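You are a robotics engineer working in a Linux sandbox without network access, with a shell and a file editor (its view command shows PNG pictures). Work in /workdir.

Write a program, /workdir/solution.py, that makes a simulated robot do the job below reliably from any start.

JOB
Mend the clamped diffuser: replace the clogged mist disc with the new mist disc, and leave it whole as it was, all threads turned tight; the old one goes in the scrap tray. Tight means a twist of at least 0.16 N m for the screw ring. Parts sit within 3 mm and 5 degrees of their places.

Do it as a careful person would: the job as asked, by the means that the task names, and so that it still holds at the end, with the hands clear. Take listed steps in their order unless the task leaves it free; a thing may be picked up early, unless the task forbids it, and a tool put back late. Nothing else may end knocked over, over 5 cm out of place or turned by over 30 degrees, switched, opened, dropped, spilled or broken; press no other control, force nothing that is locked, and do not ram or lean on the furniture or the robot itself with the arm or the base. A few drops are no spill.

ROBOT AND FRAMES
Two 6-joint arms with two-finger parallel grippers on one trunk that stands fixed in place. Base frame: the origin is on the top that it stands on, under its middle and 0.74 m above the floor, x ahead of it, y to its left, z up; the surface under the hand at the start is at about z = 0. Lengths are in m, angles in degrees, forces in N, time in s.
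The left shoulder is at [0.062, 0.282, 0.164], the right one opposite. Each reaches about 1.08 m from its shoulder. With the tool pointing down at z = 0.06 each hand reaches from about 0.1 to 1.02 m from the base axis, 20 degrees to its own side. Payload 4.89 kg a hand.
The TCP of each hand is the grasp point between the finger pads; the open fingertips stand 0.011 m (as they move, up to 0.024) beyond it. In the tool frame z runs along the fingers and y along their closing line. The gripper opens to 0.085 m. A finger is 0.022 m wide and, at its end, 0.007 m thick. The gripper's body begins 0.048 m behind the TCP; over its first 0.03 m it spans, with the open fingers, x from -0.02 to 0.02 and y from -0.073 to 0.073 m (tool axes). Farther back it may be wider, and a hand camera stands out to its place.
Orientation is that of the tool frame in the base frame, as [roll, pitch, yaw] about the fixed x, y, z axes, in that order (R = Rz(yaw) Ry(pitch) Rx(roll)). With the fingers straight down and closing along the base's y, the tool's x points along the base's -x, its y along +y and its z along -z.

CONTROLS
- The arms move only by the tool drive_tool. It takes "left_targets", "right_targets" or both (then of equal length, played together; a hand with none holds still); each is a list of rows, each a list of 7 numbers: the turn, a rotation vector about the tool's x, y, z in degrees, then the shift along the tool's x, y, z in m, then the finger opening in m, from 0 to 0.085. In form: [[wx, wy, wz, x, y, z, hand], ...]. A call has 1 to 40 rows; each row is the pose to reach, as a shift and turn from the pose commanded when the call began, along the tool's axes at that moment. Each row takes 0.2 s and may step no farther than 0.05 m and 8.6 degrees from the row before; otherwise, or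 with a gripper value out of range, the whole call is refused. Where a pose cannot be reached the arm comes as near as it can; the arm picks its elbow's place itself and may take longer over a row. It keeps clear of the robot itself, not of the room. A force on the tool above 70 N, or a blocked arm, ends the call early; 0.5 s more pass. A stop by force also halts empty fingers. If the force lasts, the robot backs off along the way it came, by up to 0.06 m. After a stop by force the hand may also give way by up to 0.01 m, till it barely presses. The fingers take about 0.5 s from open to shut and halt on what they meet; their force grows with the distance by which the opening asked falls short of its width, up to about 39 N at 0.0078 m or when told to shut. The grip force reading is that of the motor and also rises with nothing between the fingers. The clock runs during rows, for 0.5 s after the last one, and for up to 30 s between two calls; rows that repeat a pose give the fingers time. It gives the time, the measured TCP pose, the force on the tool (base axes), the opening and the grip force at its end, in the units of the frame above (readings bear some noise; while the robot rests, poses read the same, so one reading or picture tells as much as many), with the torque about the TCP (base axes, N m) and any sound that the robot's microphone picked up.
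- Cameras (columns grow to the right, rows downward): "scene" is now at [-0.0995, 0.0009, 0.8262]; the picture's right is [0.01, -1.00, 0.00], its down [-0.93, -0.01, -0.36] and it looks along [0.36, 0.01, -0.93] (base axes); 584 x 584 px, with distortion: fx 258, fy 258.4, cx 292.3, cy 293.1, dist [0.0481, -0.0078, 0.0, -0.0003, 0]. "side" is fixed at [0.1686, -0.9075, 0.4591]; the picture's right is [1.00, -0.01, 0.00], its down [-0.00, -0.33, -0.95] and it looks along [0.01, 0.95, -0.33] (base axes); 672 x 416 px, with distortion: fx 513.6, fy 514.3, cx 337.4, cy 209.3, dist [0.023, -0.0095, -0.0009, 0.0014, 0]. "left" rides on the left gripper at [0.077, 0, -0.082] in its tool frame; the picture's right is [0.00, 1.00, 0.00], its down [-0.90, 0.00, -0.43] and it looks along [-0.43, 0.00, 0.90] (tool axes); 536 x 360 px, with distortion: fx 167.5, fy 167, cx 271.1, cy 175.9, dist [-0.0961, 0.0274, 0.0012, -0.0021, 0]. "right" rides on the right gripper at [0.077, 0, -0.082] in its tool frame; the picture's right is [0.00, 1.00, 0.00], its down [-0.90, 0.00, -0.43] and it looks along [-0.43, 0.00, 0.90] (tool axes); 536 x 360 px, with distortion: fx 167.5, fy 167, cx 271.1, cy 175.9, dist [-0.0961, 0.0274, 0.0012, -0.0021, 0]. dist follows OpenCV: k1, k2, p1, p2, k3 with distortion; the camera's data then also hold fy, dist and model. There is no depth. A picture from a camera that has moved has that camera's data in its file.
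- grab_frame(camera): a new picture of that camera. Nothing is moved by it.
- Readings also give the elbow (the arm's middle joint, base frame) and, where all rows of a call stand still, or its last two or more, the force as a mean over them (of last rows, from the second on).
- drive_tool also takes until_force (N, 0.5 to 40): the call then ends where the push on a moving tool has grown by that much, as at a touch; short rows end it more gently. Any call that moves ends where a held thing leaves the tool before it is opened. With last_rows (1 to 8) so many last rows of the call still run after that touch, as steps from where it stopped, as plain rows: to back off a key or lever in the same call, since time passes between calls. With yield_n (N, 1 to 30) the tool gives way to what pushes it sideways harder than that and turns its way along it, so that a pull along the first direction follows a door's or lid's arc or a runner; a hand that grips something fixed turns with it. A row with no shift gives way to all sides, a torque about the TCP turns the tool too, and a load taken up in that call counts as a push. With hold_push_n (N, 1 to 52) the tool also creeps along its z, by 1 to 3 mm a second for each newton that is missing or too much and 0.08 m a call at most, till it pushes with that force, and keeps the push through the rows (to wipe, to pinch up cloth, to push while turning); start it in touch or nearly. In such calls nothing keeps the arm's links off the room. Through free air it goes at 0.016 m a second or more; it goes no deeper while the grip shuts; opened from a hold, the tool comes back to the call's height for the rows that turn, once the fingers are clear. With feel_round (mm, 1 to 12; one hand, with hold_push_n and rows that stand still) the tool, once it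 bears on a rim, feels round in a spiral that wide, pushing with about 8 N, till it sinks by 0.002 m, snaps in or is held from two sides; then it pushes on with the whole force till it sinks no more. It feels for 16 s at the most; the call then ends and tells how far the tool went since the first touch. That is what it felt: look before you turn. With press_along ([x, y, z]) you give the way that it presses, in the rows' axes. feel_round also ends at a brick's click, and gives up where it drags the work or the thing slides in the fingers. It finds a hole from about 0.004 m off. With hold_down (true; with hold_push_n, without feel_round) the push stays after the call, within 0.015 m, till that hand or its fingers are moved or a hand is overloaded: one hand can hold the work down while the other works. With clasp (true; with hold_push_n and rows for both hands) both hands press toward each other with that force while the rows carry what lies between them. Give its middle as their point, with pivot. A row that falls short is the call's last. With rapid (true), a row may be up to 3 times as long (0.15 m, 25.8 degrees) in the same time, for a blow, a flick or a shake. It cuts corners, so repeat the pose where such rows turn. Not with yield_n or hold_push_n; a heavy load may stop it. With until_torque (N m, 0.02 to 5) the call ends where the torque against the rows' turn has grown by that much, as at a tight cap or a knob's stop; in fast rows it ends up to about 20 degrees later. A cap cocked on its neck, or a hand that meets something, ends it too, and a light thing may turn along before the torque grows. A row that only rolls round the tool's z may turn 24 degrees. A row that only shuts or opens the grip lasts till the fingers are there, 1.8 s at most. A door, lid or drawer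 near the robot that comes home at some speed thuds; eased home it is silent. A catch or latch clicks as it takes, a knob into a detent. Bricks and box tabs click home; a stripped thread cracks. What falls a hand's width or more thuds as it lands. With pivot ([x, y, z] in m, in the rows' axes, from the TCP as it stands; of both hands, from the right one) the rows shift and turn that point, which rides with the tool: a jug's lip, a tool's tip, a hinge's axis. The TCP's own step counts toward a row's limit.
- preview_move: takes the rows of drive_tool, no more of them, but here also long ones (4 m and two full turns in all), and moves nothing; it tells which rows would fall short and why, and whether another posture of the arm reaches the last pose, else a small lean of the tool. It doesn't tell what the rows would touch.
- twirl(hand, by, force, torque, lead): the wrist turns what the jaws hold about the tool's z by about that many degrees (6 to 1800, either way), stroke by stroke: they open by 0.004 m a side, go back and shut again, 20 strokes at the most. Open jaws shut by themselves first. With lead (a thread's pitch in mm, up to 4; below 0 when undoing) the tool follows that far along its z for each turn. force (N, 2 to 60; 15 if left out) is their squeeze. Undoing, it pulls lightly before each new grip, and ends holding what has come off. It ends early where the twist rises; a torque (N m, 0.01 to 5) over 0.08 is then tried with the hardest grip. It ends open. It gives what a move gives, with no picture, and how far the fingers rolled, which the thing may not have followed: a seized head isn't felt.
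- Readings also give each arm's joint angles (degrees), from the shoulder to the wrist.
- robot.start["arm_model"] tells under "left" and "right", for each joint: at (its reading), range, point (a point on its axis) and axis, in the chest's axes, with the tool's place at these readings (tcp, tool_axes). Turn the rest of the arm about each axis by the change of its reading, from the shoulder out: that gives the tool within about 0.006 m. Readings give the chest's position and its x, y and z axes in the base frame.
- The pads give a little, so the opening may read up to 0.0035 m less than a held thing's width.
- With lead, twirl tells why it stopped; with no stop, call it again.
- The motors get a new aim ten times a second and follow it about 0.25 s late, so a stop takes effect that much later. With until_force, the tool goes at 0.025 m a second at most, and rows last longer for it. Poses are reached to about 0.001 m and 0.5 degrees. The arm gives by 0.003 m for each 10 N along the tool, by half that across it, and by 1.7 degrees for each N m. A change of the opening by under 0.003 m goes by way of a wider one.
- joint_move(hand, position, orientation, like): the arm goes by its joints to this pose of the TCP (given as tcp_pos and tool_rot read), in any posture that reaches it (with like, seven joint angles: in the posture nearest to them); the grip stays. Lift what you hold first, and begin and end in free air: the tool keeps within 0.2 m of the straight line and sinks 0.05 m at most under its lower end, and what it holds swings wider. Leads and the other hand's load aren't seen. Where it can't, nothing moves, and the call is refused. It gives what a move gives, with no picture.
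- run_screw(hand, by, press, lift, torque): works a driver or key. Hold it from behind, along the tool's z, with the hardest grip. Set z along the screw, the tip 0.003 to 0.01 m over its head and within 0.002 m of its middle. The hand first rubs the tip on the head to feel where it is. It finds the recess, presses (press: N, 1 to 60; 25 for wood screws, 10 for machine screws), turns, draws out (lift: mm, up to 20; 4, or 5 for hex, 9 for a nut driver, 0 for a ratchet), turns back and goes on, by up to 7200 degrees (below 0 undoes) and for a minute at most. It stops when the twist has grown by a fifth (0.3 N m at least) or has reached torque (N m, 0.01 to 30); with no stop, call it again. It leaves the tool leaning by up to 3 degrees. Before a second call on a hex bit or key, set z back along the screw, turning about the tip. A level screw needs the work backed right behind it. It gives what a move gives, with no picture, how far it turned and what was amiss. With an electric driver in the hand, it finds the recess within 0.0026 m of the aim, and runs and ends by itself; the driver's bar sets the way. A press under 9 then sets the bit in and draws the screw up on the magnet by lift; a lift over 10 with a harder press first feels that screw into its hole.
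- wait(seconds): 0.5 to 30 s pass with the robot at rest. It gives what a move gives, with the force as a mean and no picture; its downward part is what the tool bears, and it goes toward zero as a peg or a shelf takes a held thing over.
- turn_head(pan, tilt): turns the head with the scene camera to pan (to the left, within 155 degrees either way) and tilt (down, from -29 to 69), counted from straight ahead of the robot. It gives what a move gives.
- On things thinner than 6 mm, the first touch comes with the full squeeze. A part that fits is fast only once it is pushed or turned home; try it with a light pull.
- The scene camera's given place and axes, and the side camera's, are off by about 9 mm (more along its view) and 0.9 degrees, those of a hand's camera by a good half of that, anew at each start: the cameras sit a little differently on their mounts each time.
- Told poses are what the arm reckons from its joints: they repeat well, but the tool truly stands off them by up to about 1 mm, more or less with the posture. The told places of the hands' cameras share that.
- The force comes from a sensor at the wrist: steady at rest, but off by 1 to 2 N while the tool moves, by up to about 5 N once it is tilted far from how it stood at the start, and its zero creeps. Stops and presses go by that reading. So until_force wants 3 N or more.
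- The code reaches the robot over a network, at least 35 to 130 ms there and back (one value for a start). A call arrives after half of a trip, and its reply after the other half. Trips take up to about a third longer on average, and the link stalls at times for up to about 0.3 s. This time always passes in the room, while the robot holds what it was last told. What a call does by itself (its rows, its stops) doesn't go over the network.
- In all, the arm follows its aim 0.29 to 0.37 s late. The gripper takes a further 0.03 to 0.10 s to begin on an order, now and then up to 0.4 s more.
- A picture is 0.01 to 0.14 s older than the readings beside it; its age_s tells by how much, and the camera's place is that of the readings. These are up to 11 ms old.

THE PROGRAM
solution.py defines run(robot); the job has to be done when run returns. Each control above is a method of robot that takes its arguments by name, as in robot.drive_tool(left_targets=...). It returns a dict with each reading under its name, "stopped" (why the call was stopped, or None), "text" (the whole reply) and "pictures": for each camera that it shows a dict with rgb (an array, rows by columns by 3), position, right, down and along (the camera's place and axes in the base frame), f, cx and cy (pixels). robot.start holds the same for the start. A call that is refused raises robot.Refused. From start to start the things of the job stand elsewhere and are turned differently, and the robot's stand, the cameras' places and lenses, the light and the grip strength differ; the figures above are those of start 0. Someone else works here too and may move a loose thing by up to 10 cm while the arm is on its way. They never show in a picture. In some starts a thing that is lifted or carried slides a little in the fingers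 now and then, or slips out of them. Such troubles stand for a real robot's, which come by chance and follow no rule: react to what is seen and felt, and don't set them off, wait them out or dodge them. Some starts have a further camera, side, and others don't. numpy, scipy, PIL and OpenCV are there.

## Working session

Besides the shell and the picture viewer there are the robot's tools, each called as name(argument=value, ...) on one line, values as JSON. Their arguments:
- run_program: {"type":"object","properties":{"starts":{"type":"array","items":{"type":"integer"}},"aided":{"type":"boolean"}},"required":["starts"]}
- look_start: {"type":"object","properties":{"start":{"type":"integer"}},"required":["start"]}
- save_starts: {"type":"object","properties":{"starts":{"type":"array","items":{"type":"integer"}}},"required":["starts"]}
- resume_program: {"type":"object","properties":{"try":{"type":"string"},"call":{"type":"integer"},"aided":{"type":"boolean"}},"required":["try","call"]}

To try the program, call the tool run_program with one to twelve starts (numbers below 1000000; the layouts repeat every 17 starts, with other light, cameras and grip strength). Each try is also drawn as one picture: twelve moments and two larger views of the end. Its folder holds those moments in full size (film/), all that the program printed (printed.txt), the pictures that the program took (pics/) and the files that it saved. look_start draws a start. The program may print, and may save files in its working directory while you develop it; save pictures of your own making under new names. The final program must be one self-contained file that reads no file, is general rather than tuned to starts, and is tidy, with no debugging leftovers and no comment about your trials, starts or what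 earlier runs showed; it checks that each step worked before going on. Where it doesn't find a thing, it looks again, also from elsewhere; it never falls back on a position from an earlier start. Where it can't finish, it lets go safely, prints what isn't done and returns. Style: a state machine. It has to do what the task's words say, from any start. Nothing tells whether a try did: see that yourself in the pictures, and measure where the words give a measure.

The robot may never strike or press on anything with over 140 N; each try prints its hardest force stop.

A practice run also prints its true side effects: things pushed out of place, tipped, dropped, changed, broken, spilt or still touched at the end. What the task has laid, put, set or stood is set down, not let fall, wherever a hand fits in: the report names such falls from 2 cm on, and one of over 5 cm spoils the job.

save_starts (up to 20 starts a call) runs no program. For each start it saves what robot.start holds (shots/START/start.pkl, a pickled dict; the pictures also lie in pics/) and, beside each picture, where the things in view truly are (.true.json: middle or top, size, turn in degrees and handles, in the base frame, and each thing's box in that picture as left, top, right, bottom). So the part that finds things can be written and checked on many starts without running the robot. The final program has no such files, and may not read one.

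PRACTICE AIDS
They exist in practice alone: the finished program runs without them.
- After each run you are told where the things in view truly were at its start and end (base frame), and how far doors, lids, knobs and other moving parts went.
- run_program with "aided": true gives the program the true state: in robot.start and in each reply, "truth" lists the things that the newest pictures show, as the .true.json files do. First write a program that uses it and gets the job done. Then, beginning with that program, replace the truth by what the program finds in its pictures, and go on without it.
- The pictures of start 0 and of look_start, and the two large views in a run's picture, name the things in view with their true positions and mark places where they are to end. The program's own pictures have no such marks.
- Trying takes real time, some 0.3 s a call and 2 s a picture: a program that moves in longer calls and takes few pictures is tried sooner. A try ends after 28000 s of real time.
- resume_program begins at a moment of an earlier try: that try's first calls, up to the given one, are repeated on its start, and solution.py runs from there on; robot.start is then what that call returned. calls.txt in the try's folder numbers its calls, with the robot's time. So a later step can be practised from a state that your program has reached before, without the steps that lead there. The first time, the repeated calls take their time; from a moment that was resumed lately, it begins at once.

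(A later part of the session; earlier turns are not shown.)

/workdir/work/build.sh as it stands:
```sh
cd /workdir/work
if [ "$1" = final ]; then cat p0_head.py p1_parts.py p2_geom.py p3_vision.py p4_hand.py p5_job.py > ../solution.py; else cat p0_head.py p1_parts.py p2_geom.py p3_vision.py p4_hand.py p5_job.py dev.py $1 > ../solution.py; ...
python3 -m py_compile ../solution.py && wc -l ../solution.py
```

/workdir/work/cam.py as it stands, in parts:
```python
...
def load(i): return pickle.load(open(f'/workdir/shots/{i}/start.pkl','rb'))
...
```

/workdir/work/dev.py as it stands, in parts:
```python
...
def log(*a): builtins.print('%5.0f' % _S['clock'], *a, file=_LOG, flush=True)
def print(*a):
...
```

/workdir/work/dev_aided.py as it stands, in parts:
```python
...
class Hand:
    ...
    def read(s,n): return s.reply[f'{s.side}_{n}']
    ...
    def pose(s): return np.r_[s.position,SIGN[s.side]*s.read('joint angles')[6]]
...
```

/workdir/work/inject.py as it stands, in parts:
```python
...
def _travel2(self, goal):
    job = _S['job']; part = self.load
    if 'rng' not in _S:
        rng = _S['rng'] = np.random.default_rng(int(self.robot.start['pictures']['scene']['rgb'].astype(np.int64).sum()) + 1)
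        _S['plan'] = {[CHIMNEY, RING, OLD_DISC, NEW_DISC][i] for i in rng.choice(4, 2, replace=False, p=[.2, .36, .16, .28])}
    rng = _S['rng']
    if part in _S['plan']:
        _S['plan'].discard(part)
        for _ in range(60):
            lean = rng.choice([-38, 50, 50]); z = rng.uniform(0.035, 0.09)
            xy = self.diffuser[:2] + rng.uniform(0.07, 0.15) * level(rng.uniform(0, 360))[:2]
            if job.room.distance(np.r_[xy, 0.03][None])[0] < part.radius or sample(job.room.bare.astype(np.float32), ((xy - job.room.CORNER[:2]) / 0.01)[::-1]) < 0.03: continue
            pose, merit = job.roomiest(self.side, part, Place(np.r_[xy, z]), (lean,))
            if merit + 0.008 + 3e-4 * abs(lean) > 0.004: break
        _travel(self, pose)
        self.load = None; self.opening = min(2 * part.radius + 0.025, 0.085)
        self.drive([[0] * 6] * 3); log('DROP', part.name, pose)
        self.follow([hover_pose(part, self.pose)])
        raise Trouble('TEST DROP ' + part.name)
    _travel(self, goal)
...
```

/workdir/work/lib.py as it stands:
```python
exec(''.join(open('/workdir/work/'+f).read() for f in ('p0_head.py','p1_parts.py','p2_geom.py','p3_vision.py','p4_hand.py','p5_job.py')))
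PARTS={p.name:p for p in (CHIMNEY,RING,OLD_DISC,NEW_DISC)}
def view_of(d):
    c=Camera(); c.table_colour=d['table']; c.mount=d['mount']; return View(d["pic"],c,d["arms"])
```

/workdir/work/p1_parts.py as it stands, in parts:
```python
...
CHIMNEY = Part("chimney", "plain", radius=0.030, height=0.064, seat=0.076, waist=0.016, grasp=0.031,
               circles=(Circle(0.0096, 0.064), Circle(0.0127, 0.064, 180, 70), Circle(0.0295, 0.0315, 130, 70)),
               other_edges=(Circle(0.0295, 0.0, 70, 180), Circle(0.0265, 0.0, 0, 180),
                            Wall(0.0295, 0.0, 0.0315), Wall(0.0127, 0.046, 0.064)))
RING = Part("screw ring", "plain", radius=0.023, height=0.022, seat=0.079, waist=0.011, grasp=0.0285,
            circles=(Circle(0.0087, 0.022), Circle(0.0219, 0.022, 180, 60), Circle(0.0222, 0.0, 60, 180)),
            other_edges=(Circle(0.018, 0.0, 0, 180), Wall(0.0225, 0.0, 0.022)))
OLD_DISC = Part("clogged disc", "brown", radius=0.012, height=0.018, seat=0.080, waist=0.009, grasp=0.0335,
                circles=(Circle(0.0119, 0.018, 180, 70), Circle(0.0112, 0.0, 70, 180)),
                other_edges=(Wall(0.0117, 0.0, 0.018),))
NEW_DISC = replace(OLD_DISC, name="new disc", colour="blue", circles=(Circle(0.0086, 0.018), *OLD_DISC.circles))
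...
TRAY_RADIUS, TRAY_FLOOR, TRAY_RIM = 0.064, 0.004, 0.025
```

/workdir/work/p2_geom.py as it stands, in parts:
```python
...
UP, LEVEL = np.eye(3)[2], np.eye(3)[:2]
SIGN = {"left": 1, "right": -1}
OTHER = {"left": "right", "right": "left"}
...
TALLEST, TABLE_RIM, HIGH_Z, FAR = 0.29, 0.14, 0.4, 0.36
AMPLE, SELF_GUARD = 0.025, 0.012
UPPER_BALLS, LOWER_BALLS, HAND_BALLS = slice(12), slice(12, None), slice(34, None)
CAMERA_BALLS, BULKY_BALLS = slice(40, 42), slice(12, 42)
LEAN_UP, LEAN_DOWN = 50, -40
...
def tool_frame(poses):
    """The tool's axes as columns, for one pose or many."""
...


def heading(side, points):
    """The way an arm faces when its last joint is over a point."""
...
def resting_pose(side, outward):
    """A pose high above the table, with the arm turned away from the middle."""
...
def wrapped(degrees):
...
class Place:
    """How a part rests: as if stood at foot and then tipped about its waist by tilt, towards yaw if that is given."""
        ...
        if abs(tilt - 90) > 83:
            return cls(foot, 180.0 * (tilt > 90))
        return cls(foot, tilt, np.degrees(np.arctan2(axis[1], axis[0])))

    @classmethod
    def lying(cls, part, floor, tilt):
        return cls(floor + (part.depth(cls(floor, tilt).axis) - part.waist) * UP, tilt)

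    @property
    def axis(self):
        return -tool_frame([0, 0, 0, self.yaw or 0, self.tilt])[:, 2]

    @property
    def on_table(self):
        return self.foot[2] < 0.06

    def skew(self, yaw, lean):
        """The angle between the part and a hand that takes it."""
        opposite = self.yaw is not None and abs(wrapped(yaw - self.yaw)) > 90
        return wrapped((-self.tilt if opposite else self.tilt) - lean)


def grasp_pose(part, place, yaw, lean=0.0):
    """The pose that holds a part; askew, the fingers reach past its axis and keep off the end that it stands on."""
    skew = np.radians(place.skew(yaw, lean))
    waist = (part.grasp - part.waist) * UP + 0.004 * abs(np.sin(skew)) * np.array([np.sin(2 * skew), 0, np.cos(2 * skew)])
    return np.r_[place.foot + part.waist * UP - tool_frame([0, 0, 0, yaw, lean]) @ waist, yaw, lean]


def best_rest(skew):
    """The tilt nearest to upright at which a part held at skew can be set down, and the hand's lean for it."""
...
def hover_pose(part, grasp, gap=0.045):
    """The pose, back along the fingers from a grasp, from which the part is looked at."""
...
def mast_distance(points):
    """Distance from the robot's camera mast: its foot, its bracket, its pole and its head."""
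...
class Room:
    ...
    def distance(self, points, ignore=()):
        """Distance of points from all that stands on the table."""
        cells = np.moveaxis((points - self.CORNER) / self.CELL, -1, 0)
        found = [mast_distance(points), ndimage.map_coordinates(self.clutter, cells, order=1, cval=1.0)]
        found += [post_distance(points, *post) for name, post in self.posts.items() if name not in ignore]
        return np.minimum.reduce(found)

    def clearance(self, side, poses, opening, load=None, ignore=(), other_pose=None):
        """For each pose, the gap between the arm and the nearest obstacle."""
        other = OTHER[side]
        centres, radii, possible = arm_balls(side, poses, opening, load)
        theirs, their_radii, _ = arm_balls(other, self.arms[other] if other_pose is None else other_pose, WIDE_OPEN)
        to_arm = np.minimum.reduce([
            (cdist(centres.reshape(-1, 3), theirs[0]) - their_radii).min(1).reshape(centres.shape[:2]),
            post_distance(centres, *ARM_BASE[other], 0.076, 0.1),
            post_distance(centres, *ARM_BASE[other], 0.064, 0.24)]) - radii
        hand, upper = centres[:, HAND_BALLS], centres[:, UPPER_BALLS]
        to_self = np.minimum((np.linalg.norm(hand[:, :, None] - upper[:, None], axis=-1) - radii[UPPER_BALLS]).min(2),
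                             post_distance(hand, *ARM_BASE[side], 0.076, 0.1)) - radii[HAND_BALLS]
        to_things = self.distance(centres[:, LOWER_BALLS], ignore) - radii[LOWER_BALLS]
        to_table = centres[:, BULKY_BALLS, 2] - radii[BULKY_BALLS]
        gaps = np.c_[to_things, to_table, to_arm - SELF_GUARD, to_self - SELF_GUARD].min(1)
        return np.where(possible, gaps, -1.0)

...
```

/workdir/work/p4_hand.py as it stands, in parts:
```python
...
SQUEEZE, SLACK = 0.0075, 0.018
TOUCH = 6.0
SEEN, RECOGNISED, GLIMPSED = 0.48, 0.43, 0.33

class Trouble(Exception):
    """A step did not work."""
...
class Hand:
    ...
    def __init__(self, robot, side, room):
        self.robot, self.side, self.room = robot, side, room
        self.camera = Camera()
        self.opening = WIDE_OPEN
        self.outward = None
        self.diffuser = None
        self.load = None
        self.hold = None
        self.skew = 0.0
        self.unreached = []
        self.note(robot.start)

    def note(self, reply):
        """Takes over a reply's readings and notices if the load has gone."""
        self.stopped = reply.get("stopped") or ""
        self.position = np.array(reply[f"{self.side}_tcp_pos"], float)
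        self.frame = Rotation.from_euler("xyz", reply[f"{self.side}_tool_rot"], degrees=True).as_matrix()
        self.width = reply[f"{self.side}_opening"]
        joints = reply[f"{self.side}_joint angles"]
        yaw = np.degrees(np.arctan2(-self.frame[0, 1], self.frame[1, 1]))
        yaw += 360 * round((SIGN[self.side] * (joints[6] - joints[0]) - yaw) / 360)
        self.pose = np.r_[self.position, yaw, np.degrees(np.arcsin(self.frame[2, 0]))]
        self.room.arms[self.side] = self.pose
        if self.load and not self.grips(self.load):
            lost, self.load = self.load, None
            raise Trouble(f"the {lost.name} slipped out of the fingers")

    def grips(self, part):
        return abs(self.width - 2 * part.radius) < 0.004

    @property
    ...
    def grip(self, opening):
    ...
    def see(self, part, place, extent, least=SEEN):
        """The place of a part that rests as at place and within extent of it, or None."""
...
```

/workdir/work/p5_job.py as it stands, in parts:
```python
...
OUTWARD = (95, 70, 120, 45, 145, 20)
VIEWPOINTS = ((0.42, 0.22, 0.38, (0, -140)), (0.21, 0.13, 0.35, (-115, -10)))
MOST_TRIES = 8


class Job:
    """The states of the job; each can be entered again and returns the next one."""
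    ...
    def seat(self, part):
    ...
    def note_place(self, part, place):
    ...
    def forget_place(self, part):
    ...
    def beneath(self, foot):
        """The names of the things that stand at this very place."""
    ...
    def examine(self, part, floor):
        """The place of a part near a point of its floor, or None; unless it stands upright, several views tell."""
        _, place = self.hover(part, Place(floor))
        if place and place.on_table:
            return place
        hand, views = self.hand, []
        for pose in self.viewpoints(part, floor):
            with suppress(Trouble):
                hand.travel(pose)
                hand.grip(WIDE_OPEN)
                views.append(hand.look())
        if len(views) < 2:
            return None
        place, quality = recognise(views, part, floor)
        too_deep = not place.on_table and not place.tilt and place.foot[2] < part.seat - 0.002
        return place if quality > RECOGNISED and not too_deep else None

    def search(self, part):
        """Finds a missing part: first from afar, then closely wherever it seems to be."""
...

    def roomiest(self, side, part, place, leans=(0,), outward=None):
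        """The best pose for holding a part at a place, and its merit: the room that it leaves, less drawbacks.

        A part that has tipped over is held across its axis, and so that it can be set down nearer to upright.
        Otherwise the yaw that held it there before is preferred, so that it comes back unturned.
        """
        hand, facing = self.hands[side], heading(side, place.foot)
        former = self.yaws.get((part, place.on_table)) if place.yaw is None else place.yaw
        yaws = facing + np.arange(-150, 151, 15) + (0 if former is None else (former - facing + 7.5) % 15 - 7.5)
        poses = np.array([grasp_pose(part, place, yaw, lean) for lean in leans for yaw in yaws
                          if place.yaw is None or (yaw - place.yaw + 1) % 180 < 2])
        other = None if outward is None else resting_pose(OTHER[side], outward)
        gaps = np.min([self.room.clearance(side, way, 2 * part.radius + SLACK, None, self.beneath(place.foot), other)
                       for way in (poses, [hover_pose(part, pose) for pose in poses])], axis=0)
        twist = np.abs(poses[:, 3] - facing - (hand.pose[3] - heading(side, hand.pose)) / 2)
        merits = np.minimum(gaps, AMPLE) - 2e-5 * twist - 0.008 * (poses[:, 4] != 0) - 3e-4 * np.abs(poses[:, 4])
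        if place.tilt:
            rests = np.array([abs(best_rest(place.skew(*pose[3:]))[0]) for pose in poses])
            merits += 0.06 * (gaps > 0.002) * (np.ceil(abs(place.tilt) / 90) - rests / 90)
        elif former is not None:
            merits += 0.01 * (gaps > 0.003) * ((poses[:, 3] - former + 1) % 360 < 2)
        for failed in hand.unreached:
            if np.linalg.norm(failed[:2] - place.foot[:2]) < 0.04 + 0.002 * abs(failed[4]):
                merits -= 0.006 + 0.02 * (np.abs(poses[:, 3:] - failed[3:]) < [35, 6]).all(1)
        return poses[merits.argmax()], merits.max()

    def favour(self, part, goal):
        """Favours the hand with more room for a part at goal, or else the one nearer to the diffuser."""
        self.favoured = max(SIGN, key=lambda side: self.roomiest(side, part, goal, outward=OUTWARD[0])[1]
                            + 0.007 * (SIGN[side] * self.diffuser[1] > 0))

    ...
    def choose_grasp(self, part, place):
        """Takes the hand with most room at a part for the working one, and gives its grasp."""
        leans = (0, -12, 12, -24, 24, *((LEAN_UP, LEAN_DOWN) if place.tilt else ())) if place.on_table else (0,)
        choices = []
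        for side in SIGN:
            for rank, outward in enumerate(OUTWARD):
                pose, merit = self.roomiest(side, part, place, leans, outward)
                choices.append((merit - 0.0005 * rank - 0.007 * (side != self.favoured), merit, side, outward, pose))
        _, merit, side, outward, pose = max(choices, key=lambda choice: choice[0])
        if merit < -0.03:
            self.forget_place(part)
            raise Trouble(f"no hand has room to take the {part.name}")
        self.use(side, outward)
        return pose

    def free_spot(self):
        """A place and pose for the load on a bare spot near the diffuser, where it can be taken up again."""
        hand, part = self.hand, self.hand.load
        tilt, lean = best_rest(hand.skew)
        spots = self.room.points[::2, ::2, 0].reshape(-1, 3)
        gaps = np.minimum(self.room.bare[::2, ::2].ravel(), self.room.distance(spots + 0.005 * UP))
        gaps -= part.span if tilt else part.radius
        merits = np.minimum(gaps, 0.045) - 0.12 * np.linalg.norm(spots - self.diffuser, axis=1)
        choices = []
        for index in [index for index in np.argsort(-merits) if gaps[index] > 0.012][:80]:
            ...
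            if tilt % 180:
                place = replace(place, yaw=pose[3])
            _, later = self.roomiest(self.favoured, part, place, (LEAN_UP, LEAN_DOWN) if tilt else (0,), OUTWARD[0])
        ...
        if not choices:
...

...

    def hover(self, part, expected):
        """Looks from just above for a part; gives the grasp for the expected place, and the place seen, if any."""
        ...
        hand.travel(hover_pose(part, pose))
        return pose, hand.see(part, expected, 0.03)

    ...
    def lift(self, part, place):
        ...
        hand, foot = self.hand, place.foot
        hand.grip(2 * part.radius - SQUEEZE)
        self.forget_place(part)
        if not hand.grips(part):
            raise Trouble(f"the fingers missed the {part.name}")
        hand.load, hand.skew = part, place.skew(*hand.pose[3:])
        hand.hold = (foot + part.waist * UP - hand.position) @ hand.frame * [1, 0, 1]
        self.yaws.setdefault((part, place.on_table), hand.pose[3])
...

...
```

```bash
cd /workdir/work; mkdir -p v019; cp p*.py dev.py v019/; python3 - <<'E'
import re
def sub(f,a,b):
    s=open(f).read(); assert s.count(a)==1,(f,a,s.count(a)); open(f,'w').write(s.replace(a,b))
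g='p2_geom.py'
sub(g,"AMPLE, SELF_GUARD = 0.025, 0.012\n","AMPLE, MAST_GUARD, OWN_GUARD, OTHER_GUARD = 0.025, 0.007, 0.012, 0.021\n")
sub(g,"to_arm - SELF_GUARD, to_self - SELF_GUARD","to_arm - OTHER_GUARD, to_self - OWN_GUARD")
sub(g,"found = [mast_distance(points), ndimage","found = [mast_distance(points) - MAST_GUARD, ndimage")
sub(g,'''    def skew(self, yaw, lean):
        """The angle between the part and a hand that takes it."""
        opposite = self.yaw is not None and abs(wrapped(yaw - self.yaw)) > 90
        return wrapped((-self.tilt if opposite else self.tilt) - lean)
''','''    def swivel(self, yaw):
        """Zero if a hand at this yaw closes across the part's axis; a quarter turn if it takes it by its ends."""
        turn = 0 if self.yaw is None else wrapped(self.yaw - yaw)
        return 90 * np.sign(turn) * (45 < abs(turn) < 135)

    def skew(self, yaw, lean):
        """The angle between the part and a hand that takes it."""
        opposite = self.yaw is not None and abs(wrapped(yaw - self.yaw)) > 90
        return 90 if self.swivel(yaw) else wrapped((-self.tilt if opposite else self.tilt) - lean)

    def regrasps(self, yaw, lean):
        """How often a hand that takes the part has to set it down before it holds it straight."""
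        skew = self.skew(yaw, lean)
        return (abs(skew) > 3) + abs(best_rest(skew)[0]) / 90 + abs(self.swivel(yaw)) / 180
''')
sub(g,'''    """The pose that holds a part; askew, the fingers reach past its axis and keep off the end that it stands on."""
    skew = np.radians(place.skew(yaw, lean))
    waist = (part.grasp - part.waist) * UP + 0.004 * abs(np.sin(skew)) * np.array([np.sin(2 * skew), 0, np.cos(2 * skew)])
    return np.r_[place.foot + part.waist * UP - tool_frame([0, 0, 0, yaw, lean]) @ waist, yaw, lean]
''','''    """The pose that holds a part; askew, the fingers reach past its axis and keep off the end that it stands on."""
    skew = np.radians(place.skew(yaw, lean))
    held = place.foot + part.waist * UP + bool(place.swivel(yaw)) * (part.height / 2 - part.waist) * place.axis
    deeper = 0.004 * abs(np.sin(skew)) * np.array([np.sin(2 * skew), 0, np.cos(2 * skew)])
    return np.r_[held - tool_frame([0, 0, 0, yaw, lean]) @ ((part.grasp - part.waist) * UP + deeper), yaw, lean]
''')
h='p4_hand.py'
sub(h,"        self.skew = 0.0\n","        self.girth = self.skew = self.swivel = 0.0\n")
sub(h,"if self.load and not self.grips(self.load):","if self.load and not self.grips:")
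sub(h,'''    def grips(self, part):
        return abs(self.width - 2 * part.radius) < 0.004
''','''    @property
    def grips(self):
        return abs(self.width - self.girth) < 0.004
''')
j='p5_job.py'
s=open(j).read()
a=s.index("    def roomiest("); b=s.index("    def favour(")
s=s[:a]+'''    def roomiest(self, side, part, place, leans=(0,), outward=None):
        """The best pose for holding a part at a place, and its merit: the room that it leaves, less drawbacks.

        The yaw that held an upright part there before is preferred, so that it comes back unturned.
        """
        hand, facing = self.hands[side], heading(side, place.foot)
        former = self.yaws.get((part, place.on_table)) if place.yaw is None else place.yaw
        yaws = facing + np.arange(-150, 151, 15) + (0 if former is None else (former - facing + 7.5) % 15 - 7.5)
        if place.yaw is not None:
            yaws = yaws[(yaws - place.yaw + 1) % (90 if abs(place.tilt - 90) < 35 else 180) < 2]
        poses = np.array([grasp_pose(part, place, yaw, lean) for lean in leans for yaw in yaws])
        other = None if outward is None else resting_pose(OTHER[side], outward)
        below, above = (self.room.clearance(side, way, 2 * part.radius + SLACK, None, self.beneath(place.foot), other)
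                        for way in (poses, [hover_pose(part, pose) for pose in poses]))
        gaps = np.minimum(below, above)
        twist = np.abs(poses[:, 3] - facing - (hand.pose[3] - heading(side, hand.pose)) / 2)
        merits = np.minimum(gaps, AMPLE) - 2e-5 * twist - 3e-4 * np.abs(poses[:, 4])
        merits -= 0.05 * np.array([place.regrasps(*pose[3:]) for pose in poses])
        merits -= 0.15 * (gaps < 0) + 2 * NO_ROOM * ((below < -0.008) | (above < -0.002))
        if former is not None and not place.tilt:
            merits += 0.01 * (gaps > 0.003) * ((poses[:, 3] - former + 1) % 360 < 2)
        for failed in hand.unreached:
            if np.linalg.norm(failed[:2] - place.foot[:2]) < 0.04 + 0.002 * abs(failed[4]):
                merits -= 0.006 + 0.04 * (np.abs(poses[:, 3:] - failed[3:]) < [35, 6]).all(1)
        return poses[merits.argmax()], merits.max()

'''+s[b:]
open(j,'w').write(s)
sub(j,"MOST_TRIES = 8\n","LEANS = (0, -12, 12, -24, 24, LEAN_DOWN, LEAN_UP)\nNO_ROOM, MOST_TRIES = 1.0, 8\n")
sub(j,"        leans = (0, -12, 12, -24, 24, *((LEAN_UP, LEAN_DOWN) if place.tilt else ())) if place.on_table else (0,)\n","")
sub(j,"self.roomiest(side, part, place, leans, outward)","self.roomiest(side, part, place, LEANS if place.on_table else (0,), outward)")
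sub(j,"        if merit < -0.03:","        if merit < -NO_ROOM:")
sub(j,"place = replace(place, yaw=pose[3])","place = replace(place, yaw=pose[3] + hand.swivel)")
sub(j,'''        hand.grip(2 * part.radius - SQUEEZE)
        self.forget_place(part)
        if not hand.grips(part):
            raise Trouble(f"the fingers missed the {part.name}")
        hand.load, hand.skew = part, place.skew(*hand.pose[3:])
''','''        hand.skew, hand.swivel = place.skew(*hand.pose[3:]), place.swivel(hand.pose[3])
        hand.girth = part.height if hand.swivel else 2 * part.radius
        hand.grip(hand.girth - SQUEEZE)
        self.forget_place(part)
        if not hand.grips:
            raise Trouble(f"the fingers missed the {part.name}")
        hand.load = part
''')
E
grep -n "grips\|SELF_GUARD" *.py | grep -v old_ | cut -c1-150; sed -n '/DROP clogged/,$p' ../runs/019_start6/log.txt | cut -c1-200 | head -40
```

```text
p4_hand.py:44:        if self.load and not self.grips:
p4_hand.py:49:    def grips(self):
p5_job.py:303:        if not hand.grips:
  292 DROP clogged disc [  0.0766  -0.0867   0.0653  63.3356 -38.    ]
  294 scrap_old_disc () TROUBLE TEST DROP clogged disc
  294 PRINT While putting the clogged disc in the scrap tray: TEST DROP clogged disc.
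  303       truth 22 clogged mist disc ([0.111, -0.061, 0.012], 91)
  315    sightings 24 [[0.11, -0.06, 0.0]]
  315 choose_grasp  (clogged disc, P[ 0.11 -0.06  0.  ] t0 yNone) -> [  0.1087  -0.0692   0.0329 -97.9323  24.    ] cpu0.3
  323    locate 25 see [ 0.1144 -0.0621  0.    ] d [ 4.4 -2.1  0. ] q0.48
  323 examine  (clogged disc, [ 0.11 -0.06  0.  ]) -> P[ 0.1144 -0.0621  0.    ] t0 yNone cpu0.5
  323 search  (clogged disc) -> P[ 0.1144 -0.0621  0.    ] t0 yNone cpu1.1
  323 choose_grasp  (clogged disc, P[ 0.1144 -0.0621  0.    ] t0 yNone) -> [  0.1138  -0.0669   0.0338 -97.5273  12.    ] cpu0.3
  325    locate 26 see [ 0.1136 -0.0597  0.    ] d [-0.8  2.3  0. ] q0.42
  331 lift (clogged disc, P[ 0.1144 -0.0621  0.    ] t0 yNone) TROUBLE the fingers missed the clogged disc
  331 scrap_old_disc () TROUBLE the fingers missed the clogged disc
  331 PRINT While putting the clogged disc in the scrap tray: the fingers missed the clogged disc.
  338       truth 27 clogged mist disc ([0.116, -0.054, 0.012], 91)
  350    sightings 29 [[0.12, -0.05, 0.0]]
  350 choose_grasp  (clogged disc, P[ 0.12 -0.05  0.  ] t0 yNone) -> [  0.1214  -0.0592   0.0329 -81.2969  24.    ] cpu0.2
  358    locate 30 see [ 0.1191 -0.053   0.    ] d [-0.9 -3.   0. ] q0.47
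  377    recognise 4 (P[ 0.116  -0.0531  0.0021] t89 y172, 0.8498)
  377 examine  (clogged disc, [ 0.12 -0.05  0.  ]) -> P[ 0.116  -0.0531  0.0021] t89 y172 cpu2.7
  377 search  (clogged disc) -> P[ 0.116  -0.0531  0.0021] t89 y172 cpu3.0
  377 choose_grasp  (clogged disc, P[ 0.116  -0.0531  0.0021] t89 y172) -> [ 0.1217 -0.054   0.0312 -8.2156 12.    ] cpu0.1
  385    locate 35 see [ 0.1245 -0.0536  0.0109] d [-0.4  0.8  0. ] q0.75
  392 lift  (clogged disc, P[ 0.1156 -0.0523  0.0021] t89 y172) -> None cpu0.0
  392 free_spot  () -> (P[ 0.22   -0.06    0.0029] t-90 y37, [ 0.2244 -0.0567  0.0321 37.0412 11.0542]) cpu1.1
  399    stop left [0.2239, -0.0573, 0.0307] [1.0, -0.3, 2.5] 0.024 stopped in row 12 (left hand): touch  
  400    stop left [0.224, -0.0574, 0.0306] [0.7, -0.8, 2.2] 0.024 stopped in row 3 (left hand): touch  
  403 choose_grasp  (clogged disc, P[ 0.22   -0.06    0.0029] t-90 y37) -> [   0.2034   -0.0725    0.026  -142.9588   50.    ] cpu0.1
  411       truth 36 clogged mist disc ([0.217, -0.058, 0.012], 91)
  411    locate 36 see [ 0.2246 -0.0534  0.0119] d [-2.5  1.1  0. ] q0.98
  418 lift  (clogged disc, P[ 0.2175 -0.0589  0.0029] t-90 y37) -> None cpu0.0
  418 free_spot  () -> (P[ 0.22 -0.04  0.  ] t0 yNone, [  0.2088  -0.0485   0.0297  37.0809 -40.    ]) cpu1.0
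  430    stop left [0.2096, -0.0486, 0.0303] [0.7, -0.5, 2.1] 0.0236 stopped in row 10 (left hand): touch  
  432    stop left [0.2096, -0.0487, 0.0302] [0.4, 0.1, 1.8] 0.0236 stopped in row 4 (left hand): touch  
  434 choose_grasp  (clogged disc, P[ 0.22 -0.04  0.  ] t0 yNone) -> [ 0.22   -0.04    0.0335 36.9704  0.    ] cpu0.3
  437       truth 37 clogged mist disc ([0.222, -0.039, 0.009], 0)
  437    locate 37 see [ 0.2206 -0.0385  0.    ] d [0.6 1.5 0. ] q1.00
  441    locate 38 see [ 0.2201 -0.0389  0.    ] d [-0.6 -0.4  0. ] q0.89
  444 lift  (clogged disc, P[ 0.2206 -0.0385  0.    ] t0 yNone) -> None cpu0.0
  447       truth 39 clogged mist disc ([0.173, -0.228, 0.093], 1)
```

```bash
cd /workdir/work; python3 - <<'E'
def sub(f,a,b):
    s=open(f).read(); assert s.count(a)==1,(f,a,s.count(a)); open(f,'w').write(s.replace(a,b))
j='p5_job.py'
sub(j,"_, place = self.hover(part, Place(floor))","_, place = self.hover(part, Place(floor), SURE)")
sub(j,"def hover(self, part, expected):","def hover(self, part, expected, least=SEEN):")
sub(j,"return pose, hand.see(part, expected, 0.03)","return pose, hand.see(part, expected, 0.03, least)")
sub('p4_hand.py',"SEEN, RECOGNISED, GLIMPSED = 0.48, 0.43, 0.33","SURE, SEEN, RECOGNISED, GLIMPSED = 0.7, 0.48, 0.43, 0.33")
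E
cat > merit.py <<'E'
from lib import *
import pickle,glob,re,sys
np.set_printoptions(suppress=True,precision=3,linewidth=200)
class R:
    start={f'{s}_{k}':v for s in SIGN for k,v in dict(tcp_pos=[0.5,0.3*SIGN[s],0.4],tool_rot=[180,0,180],opening=0.085).items()}
    start.update({f'{s}_joint angles':[0]*7 for s in SIGN})
def job_of(run):
    d=pickle.load(open(run+'/room.pk','rb')); j=Job(R()); j.room.clutter=d['clutter'].astype(float); j.room.bare=d['bare']
    j.room.posts={k:v for k,v in d['posts'].items() if k in('plate','clamp','body','tray')}; j.diffuser=np.r_[d['posts']['body'][:2],0]
    j.tray=Place(np.r_[d['posts']['tray'][:2],TRAY_FLOOR]); j.use=lambda side,outward:setattr(j,'chosen',(side,outward))
    return j,d
if __name__=='__main__':
  for run in sorted(glob.glob('../runs/019_start*')+glob.glob('../runs/015_start*')):
    j,d=job_of(run); j.favour(CHIMNEY,j.seat(CHIMNEY)); out=[run[8:],j.diffuser[:2],j.favoured]
    for p in (CHIMNEY,RING,OLD_DISC):
        out.append([float(j.roomiest(s,p,j.seat(p),outward=95)[1].round(3)) for s in SIGN])
    out.append([float(j.roomiest(s,OLD_DISC,j.tray,outward=95)[1].round(3)) for s in SIGN])
    m=re.search(r'\(new disc, P\[([-\d. ]+)\]',open(run+'/log.txt').read()) or re.search(r'choose_grasp.*new disc.*?\[([-\d. ]+)\]',open(run+'/log.txt').read())
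    if m:
        pl=Place(np.array(m[1].split(),float)); j.note_place(NEW_DISC,pl); pose=j.choose_grasp(NEW_DISC,pl); out+=[pose,j.chosen,j.roomiest(j.chosen[0],NEW_DISC,pl,LEANS,j.chosen[1])[1].round(3)]
    print(*out)
E
python3 merit.py
```

```text
015_start29 [0.07 0.1 ] left [0.025, 0.018] [0.025, 0.018] [0.025, 0.019] [0.025, -3.15] [  0.171   0.176   0.034 -20.491   0.   ] ('left', 95) 0.025
015_start30 [0.12 0.05] left [0.024, 0.025] [0.024, 0.025] [0.024, 0.025] [0.025, -3.15] [ 0.064  0.27   0.033 48.505  0.   ] ('right', 95) 0.004
015_start31 [0.12 0.05] left [0.024, 0.025] [0.024, 0.025] [0.024, 0.025] [0.025, -3.15] [ 0.155  0.225  0.033 69.765  0.   ] ('right', 95) 0.025
015_start32 [0.12 0.05] left [0.024, 0.025] [0.024, 0.025] [0.024, 0.025] [0.025, -3.15] [ 0.011  0.233  0.034 82.491  0.   ] ('right', 95) 0.025
015_start33 [0.12  0.051] left [0.024, 0.025] [0.024, 0.025] [0.024, 0.025] [0.025, -3.15] [ 0.24   0.236  0.034 63.284  0.   ] ('right', 95) 0.025
015_start34 [0.12  0.049] left [0.024, 0.025] [0.024, 0.025] [0.024, 0.025] [0.025, -3.15] [ 0.054  0.183  0.034 77.723  0.   ] ('right', 95) 0.02
015_start35 [0.119 0.05 ] left [0.024, 0.025] [0.024, 0.025] [0.024, 0.025] [0.025, -3.15] [ 0.214  0.235  0.034 65.275  0.   ] ('right', 95) 0.025
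015_start36 [0.12 0.15] left [0.025, 0.025] [0.025, 0.025] [0.025, 0.025] [0.025, 0.025]
015_start37 [0.07 0.1 ] left [0.025, 0.018] [0.025, 0.018] [0.025, 0.02] [0.025, -3.15] [  0.076   0.285   0.027 -56.689  50.   ] ('left', 95) -0.046
015_start38 [ 0.081 -0.15 ] right [0.025, 0.025] [0.025, 0.025] [0.025, 0.025] [0.025, -2.175] [  0.265  -0.383   0.034 -66.396   0.   ] ('left', 145) 0.025
015_start39 [0.07 0.15] left [0.025, 0.025] [0.025, 0.025] [0.025, 0.025] [0.024, 0.025] [  0.137   0.291   0.03  111.538 -40.   ] ('left', 95) -0.041
015_start40 [0.119 0.05 ] left [0.024, 0.025] [0.024, 0.025] [0.024, 0.025] [0.025, -3.15]
019_start0 [0.12 0.05] left [0.024, 0.025] [0.024, 0.025] [0.024, 0.025] [0.025, -3.15] [ 0.048  0.185  0.034 78.38   0.   ] ('right', 95) 0.018
019_start1 [0.119 0.05 ] left [0.024, 0.025] [0.024, 0.025] [0.024, 0.025] [0.025, -3.15] [ 0.209  0.233  0.033 65.583  0.   ] ('right', 95) 0.025
019_start12 [0.07 0.1 ] left [0.025, 0.018] [0.025, 0.018] [0.025, 0.019] [0.025, -3.15]
019_start2 [0.12 0.15] left [0.025, 0.025] [0.025, 0.025] [0.025, 0.025] [0.025, 0.025]
019_start27 [0.07 0.1 ] left [0.025, 0.018] [0.025, 0.018] [0.025, 0.02] [0.025, -3.15] [ 0.079  0.239  0.033 61.647  0.   ] ('right', 95) 0.025
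019_start28 [0.12 0.15] left [0.025, 0.025] [0.025, 0.025] [0.025, 0.025] [0.025, 0.025] [  0.207   0.099   0.034 -43.102   0.   ] ('left', 95) 0.018
019_start3 [0.07 0.1 ] left [0.025, 0.018] [0.025, 0.018] [0.025, 0.02] [0.025, -3.15]
019_start4 [ 0.081 -0.15 ] right [0.025, 0.025] [0.025, 0.025] [0.025, 0.025] [0.025, -2.177] [  0.261  -0.382   0.034 -66.569   0.   ] ('left', 145) 0.025
019_start5 [0.07 0.15] left [0.025, 0.025] [0.025, 0.025] [0.025, 0.025] [0.024, 0.025]
019_start6 [0.121 0.052] left [0.024, 0.025] [0.024, 0.025] [0.024, 0.025] [0.025, -3.15] [ 0.224  0.246  0.034 64.888  0.   ] ('right', 95) 0.004
019_start7 [0.12 0.15] left [0.025, 0.025] [0.025, 0.025] [0.025, 0.025] [0.025, 0.025] [ 0.18   0.29   0.033 84.652  0.   ] ('right', 120) 0.025
019_start9 [ 0.131 -0.1  ] right [0.025, 0.025] [0.025, 0.025] [0.025, 0.025] [-3.15, 0.025] [  0.221  -0.153   0.034 -11.493   0.   ] ('right', 95) 0.018
```

```bash
cd /workdir/work; grep -h "choose_grasp.*new disc" ../runs/015_start37/log.txt ../runs/015_start39/log.txt ../runs/014_start*/log.txt | cut -c1-170; cat > m2.py <<'E'
from merit import *
for run,f in (('015_start37',[0.063,0.298,0]),('015_start39',[0.141,0.316,0]),('015_start30',[0.064,0.27,0]),('019_start6',[0.224,0.246,0])):
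    j,d=job_of('../runs/'+run); pl=Place(np.array(f)); j.note_place(NEW_DISC,pl); print(run)
    for s in SIGN:
        for l in LEANS: print(s,l,[float(j.roomiest(s,NEW_DISC,pl,(l,),o)[1].round(3)) for o in OUTWARD])
E
python3 m2.py | grep -v "\[-[23].*-[23].*-[23].*-[23].*-[23].*-[23]\."
```

```text
  304 choose_grasp  (new disc, [0.067 0.299 0.   ]) -> [  0.0702   0.2896   0.0314 108.7017 -24.    ] cpu4.3
  341 choose_grasp  (new disc, [0.18 0.02 0.  ]) -> [ 0.18    0.02    0.0335 63.8379  0.    ] cpu0.4
  302 choose_grasp  (new disc, [0.1316 0.3042 0.    ]) -> [  0.1315   0.2991   0.033   88.7441 -12.    ] cpu4.2
  343 choose_grasp  (new disc, [0.18 0.12 0.  ]) -> [  0.18     0.12     0.0335 -46.3      0.    ] cpu0.4
  293 choose_grasp  (new disc, [0.0479 0.185  0.    ]) -> [ 0.0479  0.185   0.0335 78.3532  0.    ] cpu4.4
  301 choose_grasp  (new disc, [0.209  0.2325 0.    ]) -> [ 0.209   0.2325  0.0335 65.5892  0.    ] cpu4.5
  268 choose_grasp  (new disc, [0.1725 0.1694 0.    ]) -> [  0.1725   0.1694   0.0335 -21.6341   0.    ] cpu0.3
  297 choose_grasp  (new disc, [0.0322 0.1896 0.    ]) -> [  0.0322   0.1896   0.0335 169.9304   0.    ] cpu4.1
  322 choose_grasp  (new disc, [ 0.2608 -0.3819  0.    ]) -> [  0.2608  -0.3819   0.0335 -66.6116   0.    ] cpu0.4
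  358 choose_grasp  (new disc, [ 0.2568 -0.3248  0.    ]) -> [ 0.2568 -0.3248  0.0335 -5.1794  0.    ] cpu0.4
  316 choose_grasp  (new disc, [0.1334 0.314  0.    ]) -> [  0.1333   0.3089   0.033   88.82   -12.    ] cpu4.3
  357 choose_grasp  (new disc, [0.2  0.18 0.  ]) -> [  0.2      0.18     0.0335 -45.9094   0.    ] cpu0.4
  256 choose_grasp  (new disc, [0.2245 0.2458 0.    ]) -> [ 0.2296  0.246   0.033   2.369  12.    ] cpu0.4
  278 choose_grasp  (new disc, [0.16 0.18 0.  ]) -> [  0.16     0.18     0.0335 -36.357    0.    ] cpu0.3
  317 choose_grasp  (new disc, [0.1814 0.2907 0.    ]) -> [ 0.1814  0.2907  0.0335 69.5998  0.    ] cpu4.5
  294 choose_grasp  (new disc, [0.1089 0.186  0.    ]) -> [ 0.1089  0.186   0.0335 57.6562  0.    ] cpu4.2
  264 choose_grasp  (new disc, [ 0.2211 -0.1526  0.    ]) -> [  0.2211  -0.1526   0.0335 -11.4934   0.    ] cpu0.3
015_start37
left -40 [-0.044, -0.044, -0.044, -0.044, -0.044, -0.044]
left 50 [-0.046, -0.046, -0.046, -0.046, -0.046, -0.046]
right -12 [-0.212, -2.212, -0.212, -2.231, -0.212, -2.275]
right -24 [-0.048, -0.048, -0.048, -2.214, -0.048, -2.257]
right 24 [-0.212, -2.216, -0.212, -2.247, -0.212, -2.29]
right -40 [-0.213, -0.213, -0.213, -0.213, -0.213, -2.232]
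015_start39
left -40 [-0.039, -0.039, -0.039, -0.039, -0.039, -0.039]
left 50 [-0.044, -0.044, -0.044, -0.044, -0.044, -0.044]
right -12 [-2.209, -2.249, -0.052, -2.284, -0.052, -2.274]
right -24 [-0.057, -2.227, -0.057, -2.272, -0.057, -2.255]
right -40 [-0.22, -0.22, -0.22, -2.246, -0.22, -2.244]
015_start30
left -40 [-0.039, -0.039, -0.039, -0.039, -0.039, -0.039]
left 50 [-0.042, -0.042, -0.042, -0.042, -0.042, -0.042]
right 0 [0.004, -0.001, 0.004, -2.177, 0.004, -2.236]
right -12 [-0.035, -0.035, -0.035, -2.216, -0.035, -2.266]
right 12 [-0.046, -0.049, -0.046, -2.231, -0.046, -2.276]
right -24 [-0.033, -0.033, -0.033, -0.049, -0.033, -2.248]
right 24 [-0.038, -0.042, -0.038, -2.229, -0.038, -2.275]
right -40 [-0.054, -0.054, -0.054, -0.054, -0.054, -2.225]
019_start6
left -12 [-0.03, -0.03, -0.03, -0.03, -0.03, -0.03]
left 12 [-0.029, -0.029, -0.029, -0.029, -0.029, -0.029]
left -24 [-0.033, -0.033, -0.033, -0.033, -0.033, -0.033]
left 24 [-0.033, -0.033, -0.033, -0.033, -0.033, -0.033]
left -40 [-0.039, -0.039, -0.039, -0.039, -0.039, -0.039]
left 50 [-0.043, -0.043, -0.043, -0.043, -0.043, -0.043]
right 0 [0.004, -2.157, 0.004, -2.194, 0.004, -2.167]
right -12 [-0.03, -0.049, -0.03, -2.232, -0.03, -2.216]
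right 12 [-0.03, -2.209, -0.029, -2.236, -0.029, -2.213]
right -24 [-0.033, -0.035, -0.033, -2.219, -0.033, -2.219]
right 24 [-0.034, -0.053, -0.034, -2.241, -0.034, -0.215]
right -40 [-0.039, -0.05, -0.039, -0.054, -0.039, -0.054]
right 50 [-0.054, -0.055, -0.054, -2.244, -0.054, -2.244]
```

```bash
cd /workdir/work; sed -i 's/if merit + 0.008 + 3e-4 \* abs(lean) > 0.004: break/if merit + 0.05 + 3e-4 * abs(lean) > 0.004: break/' inject.py; sh build.sh inject.py
```

```text
1493 ../solution.py
```

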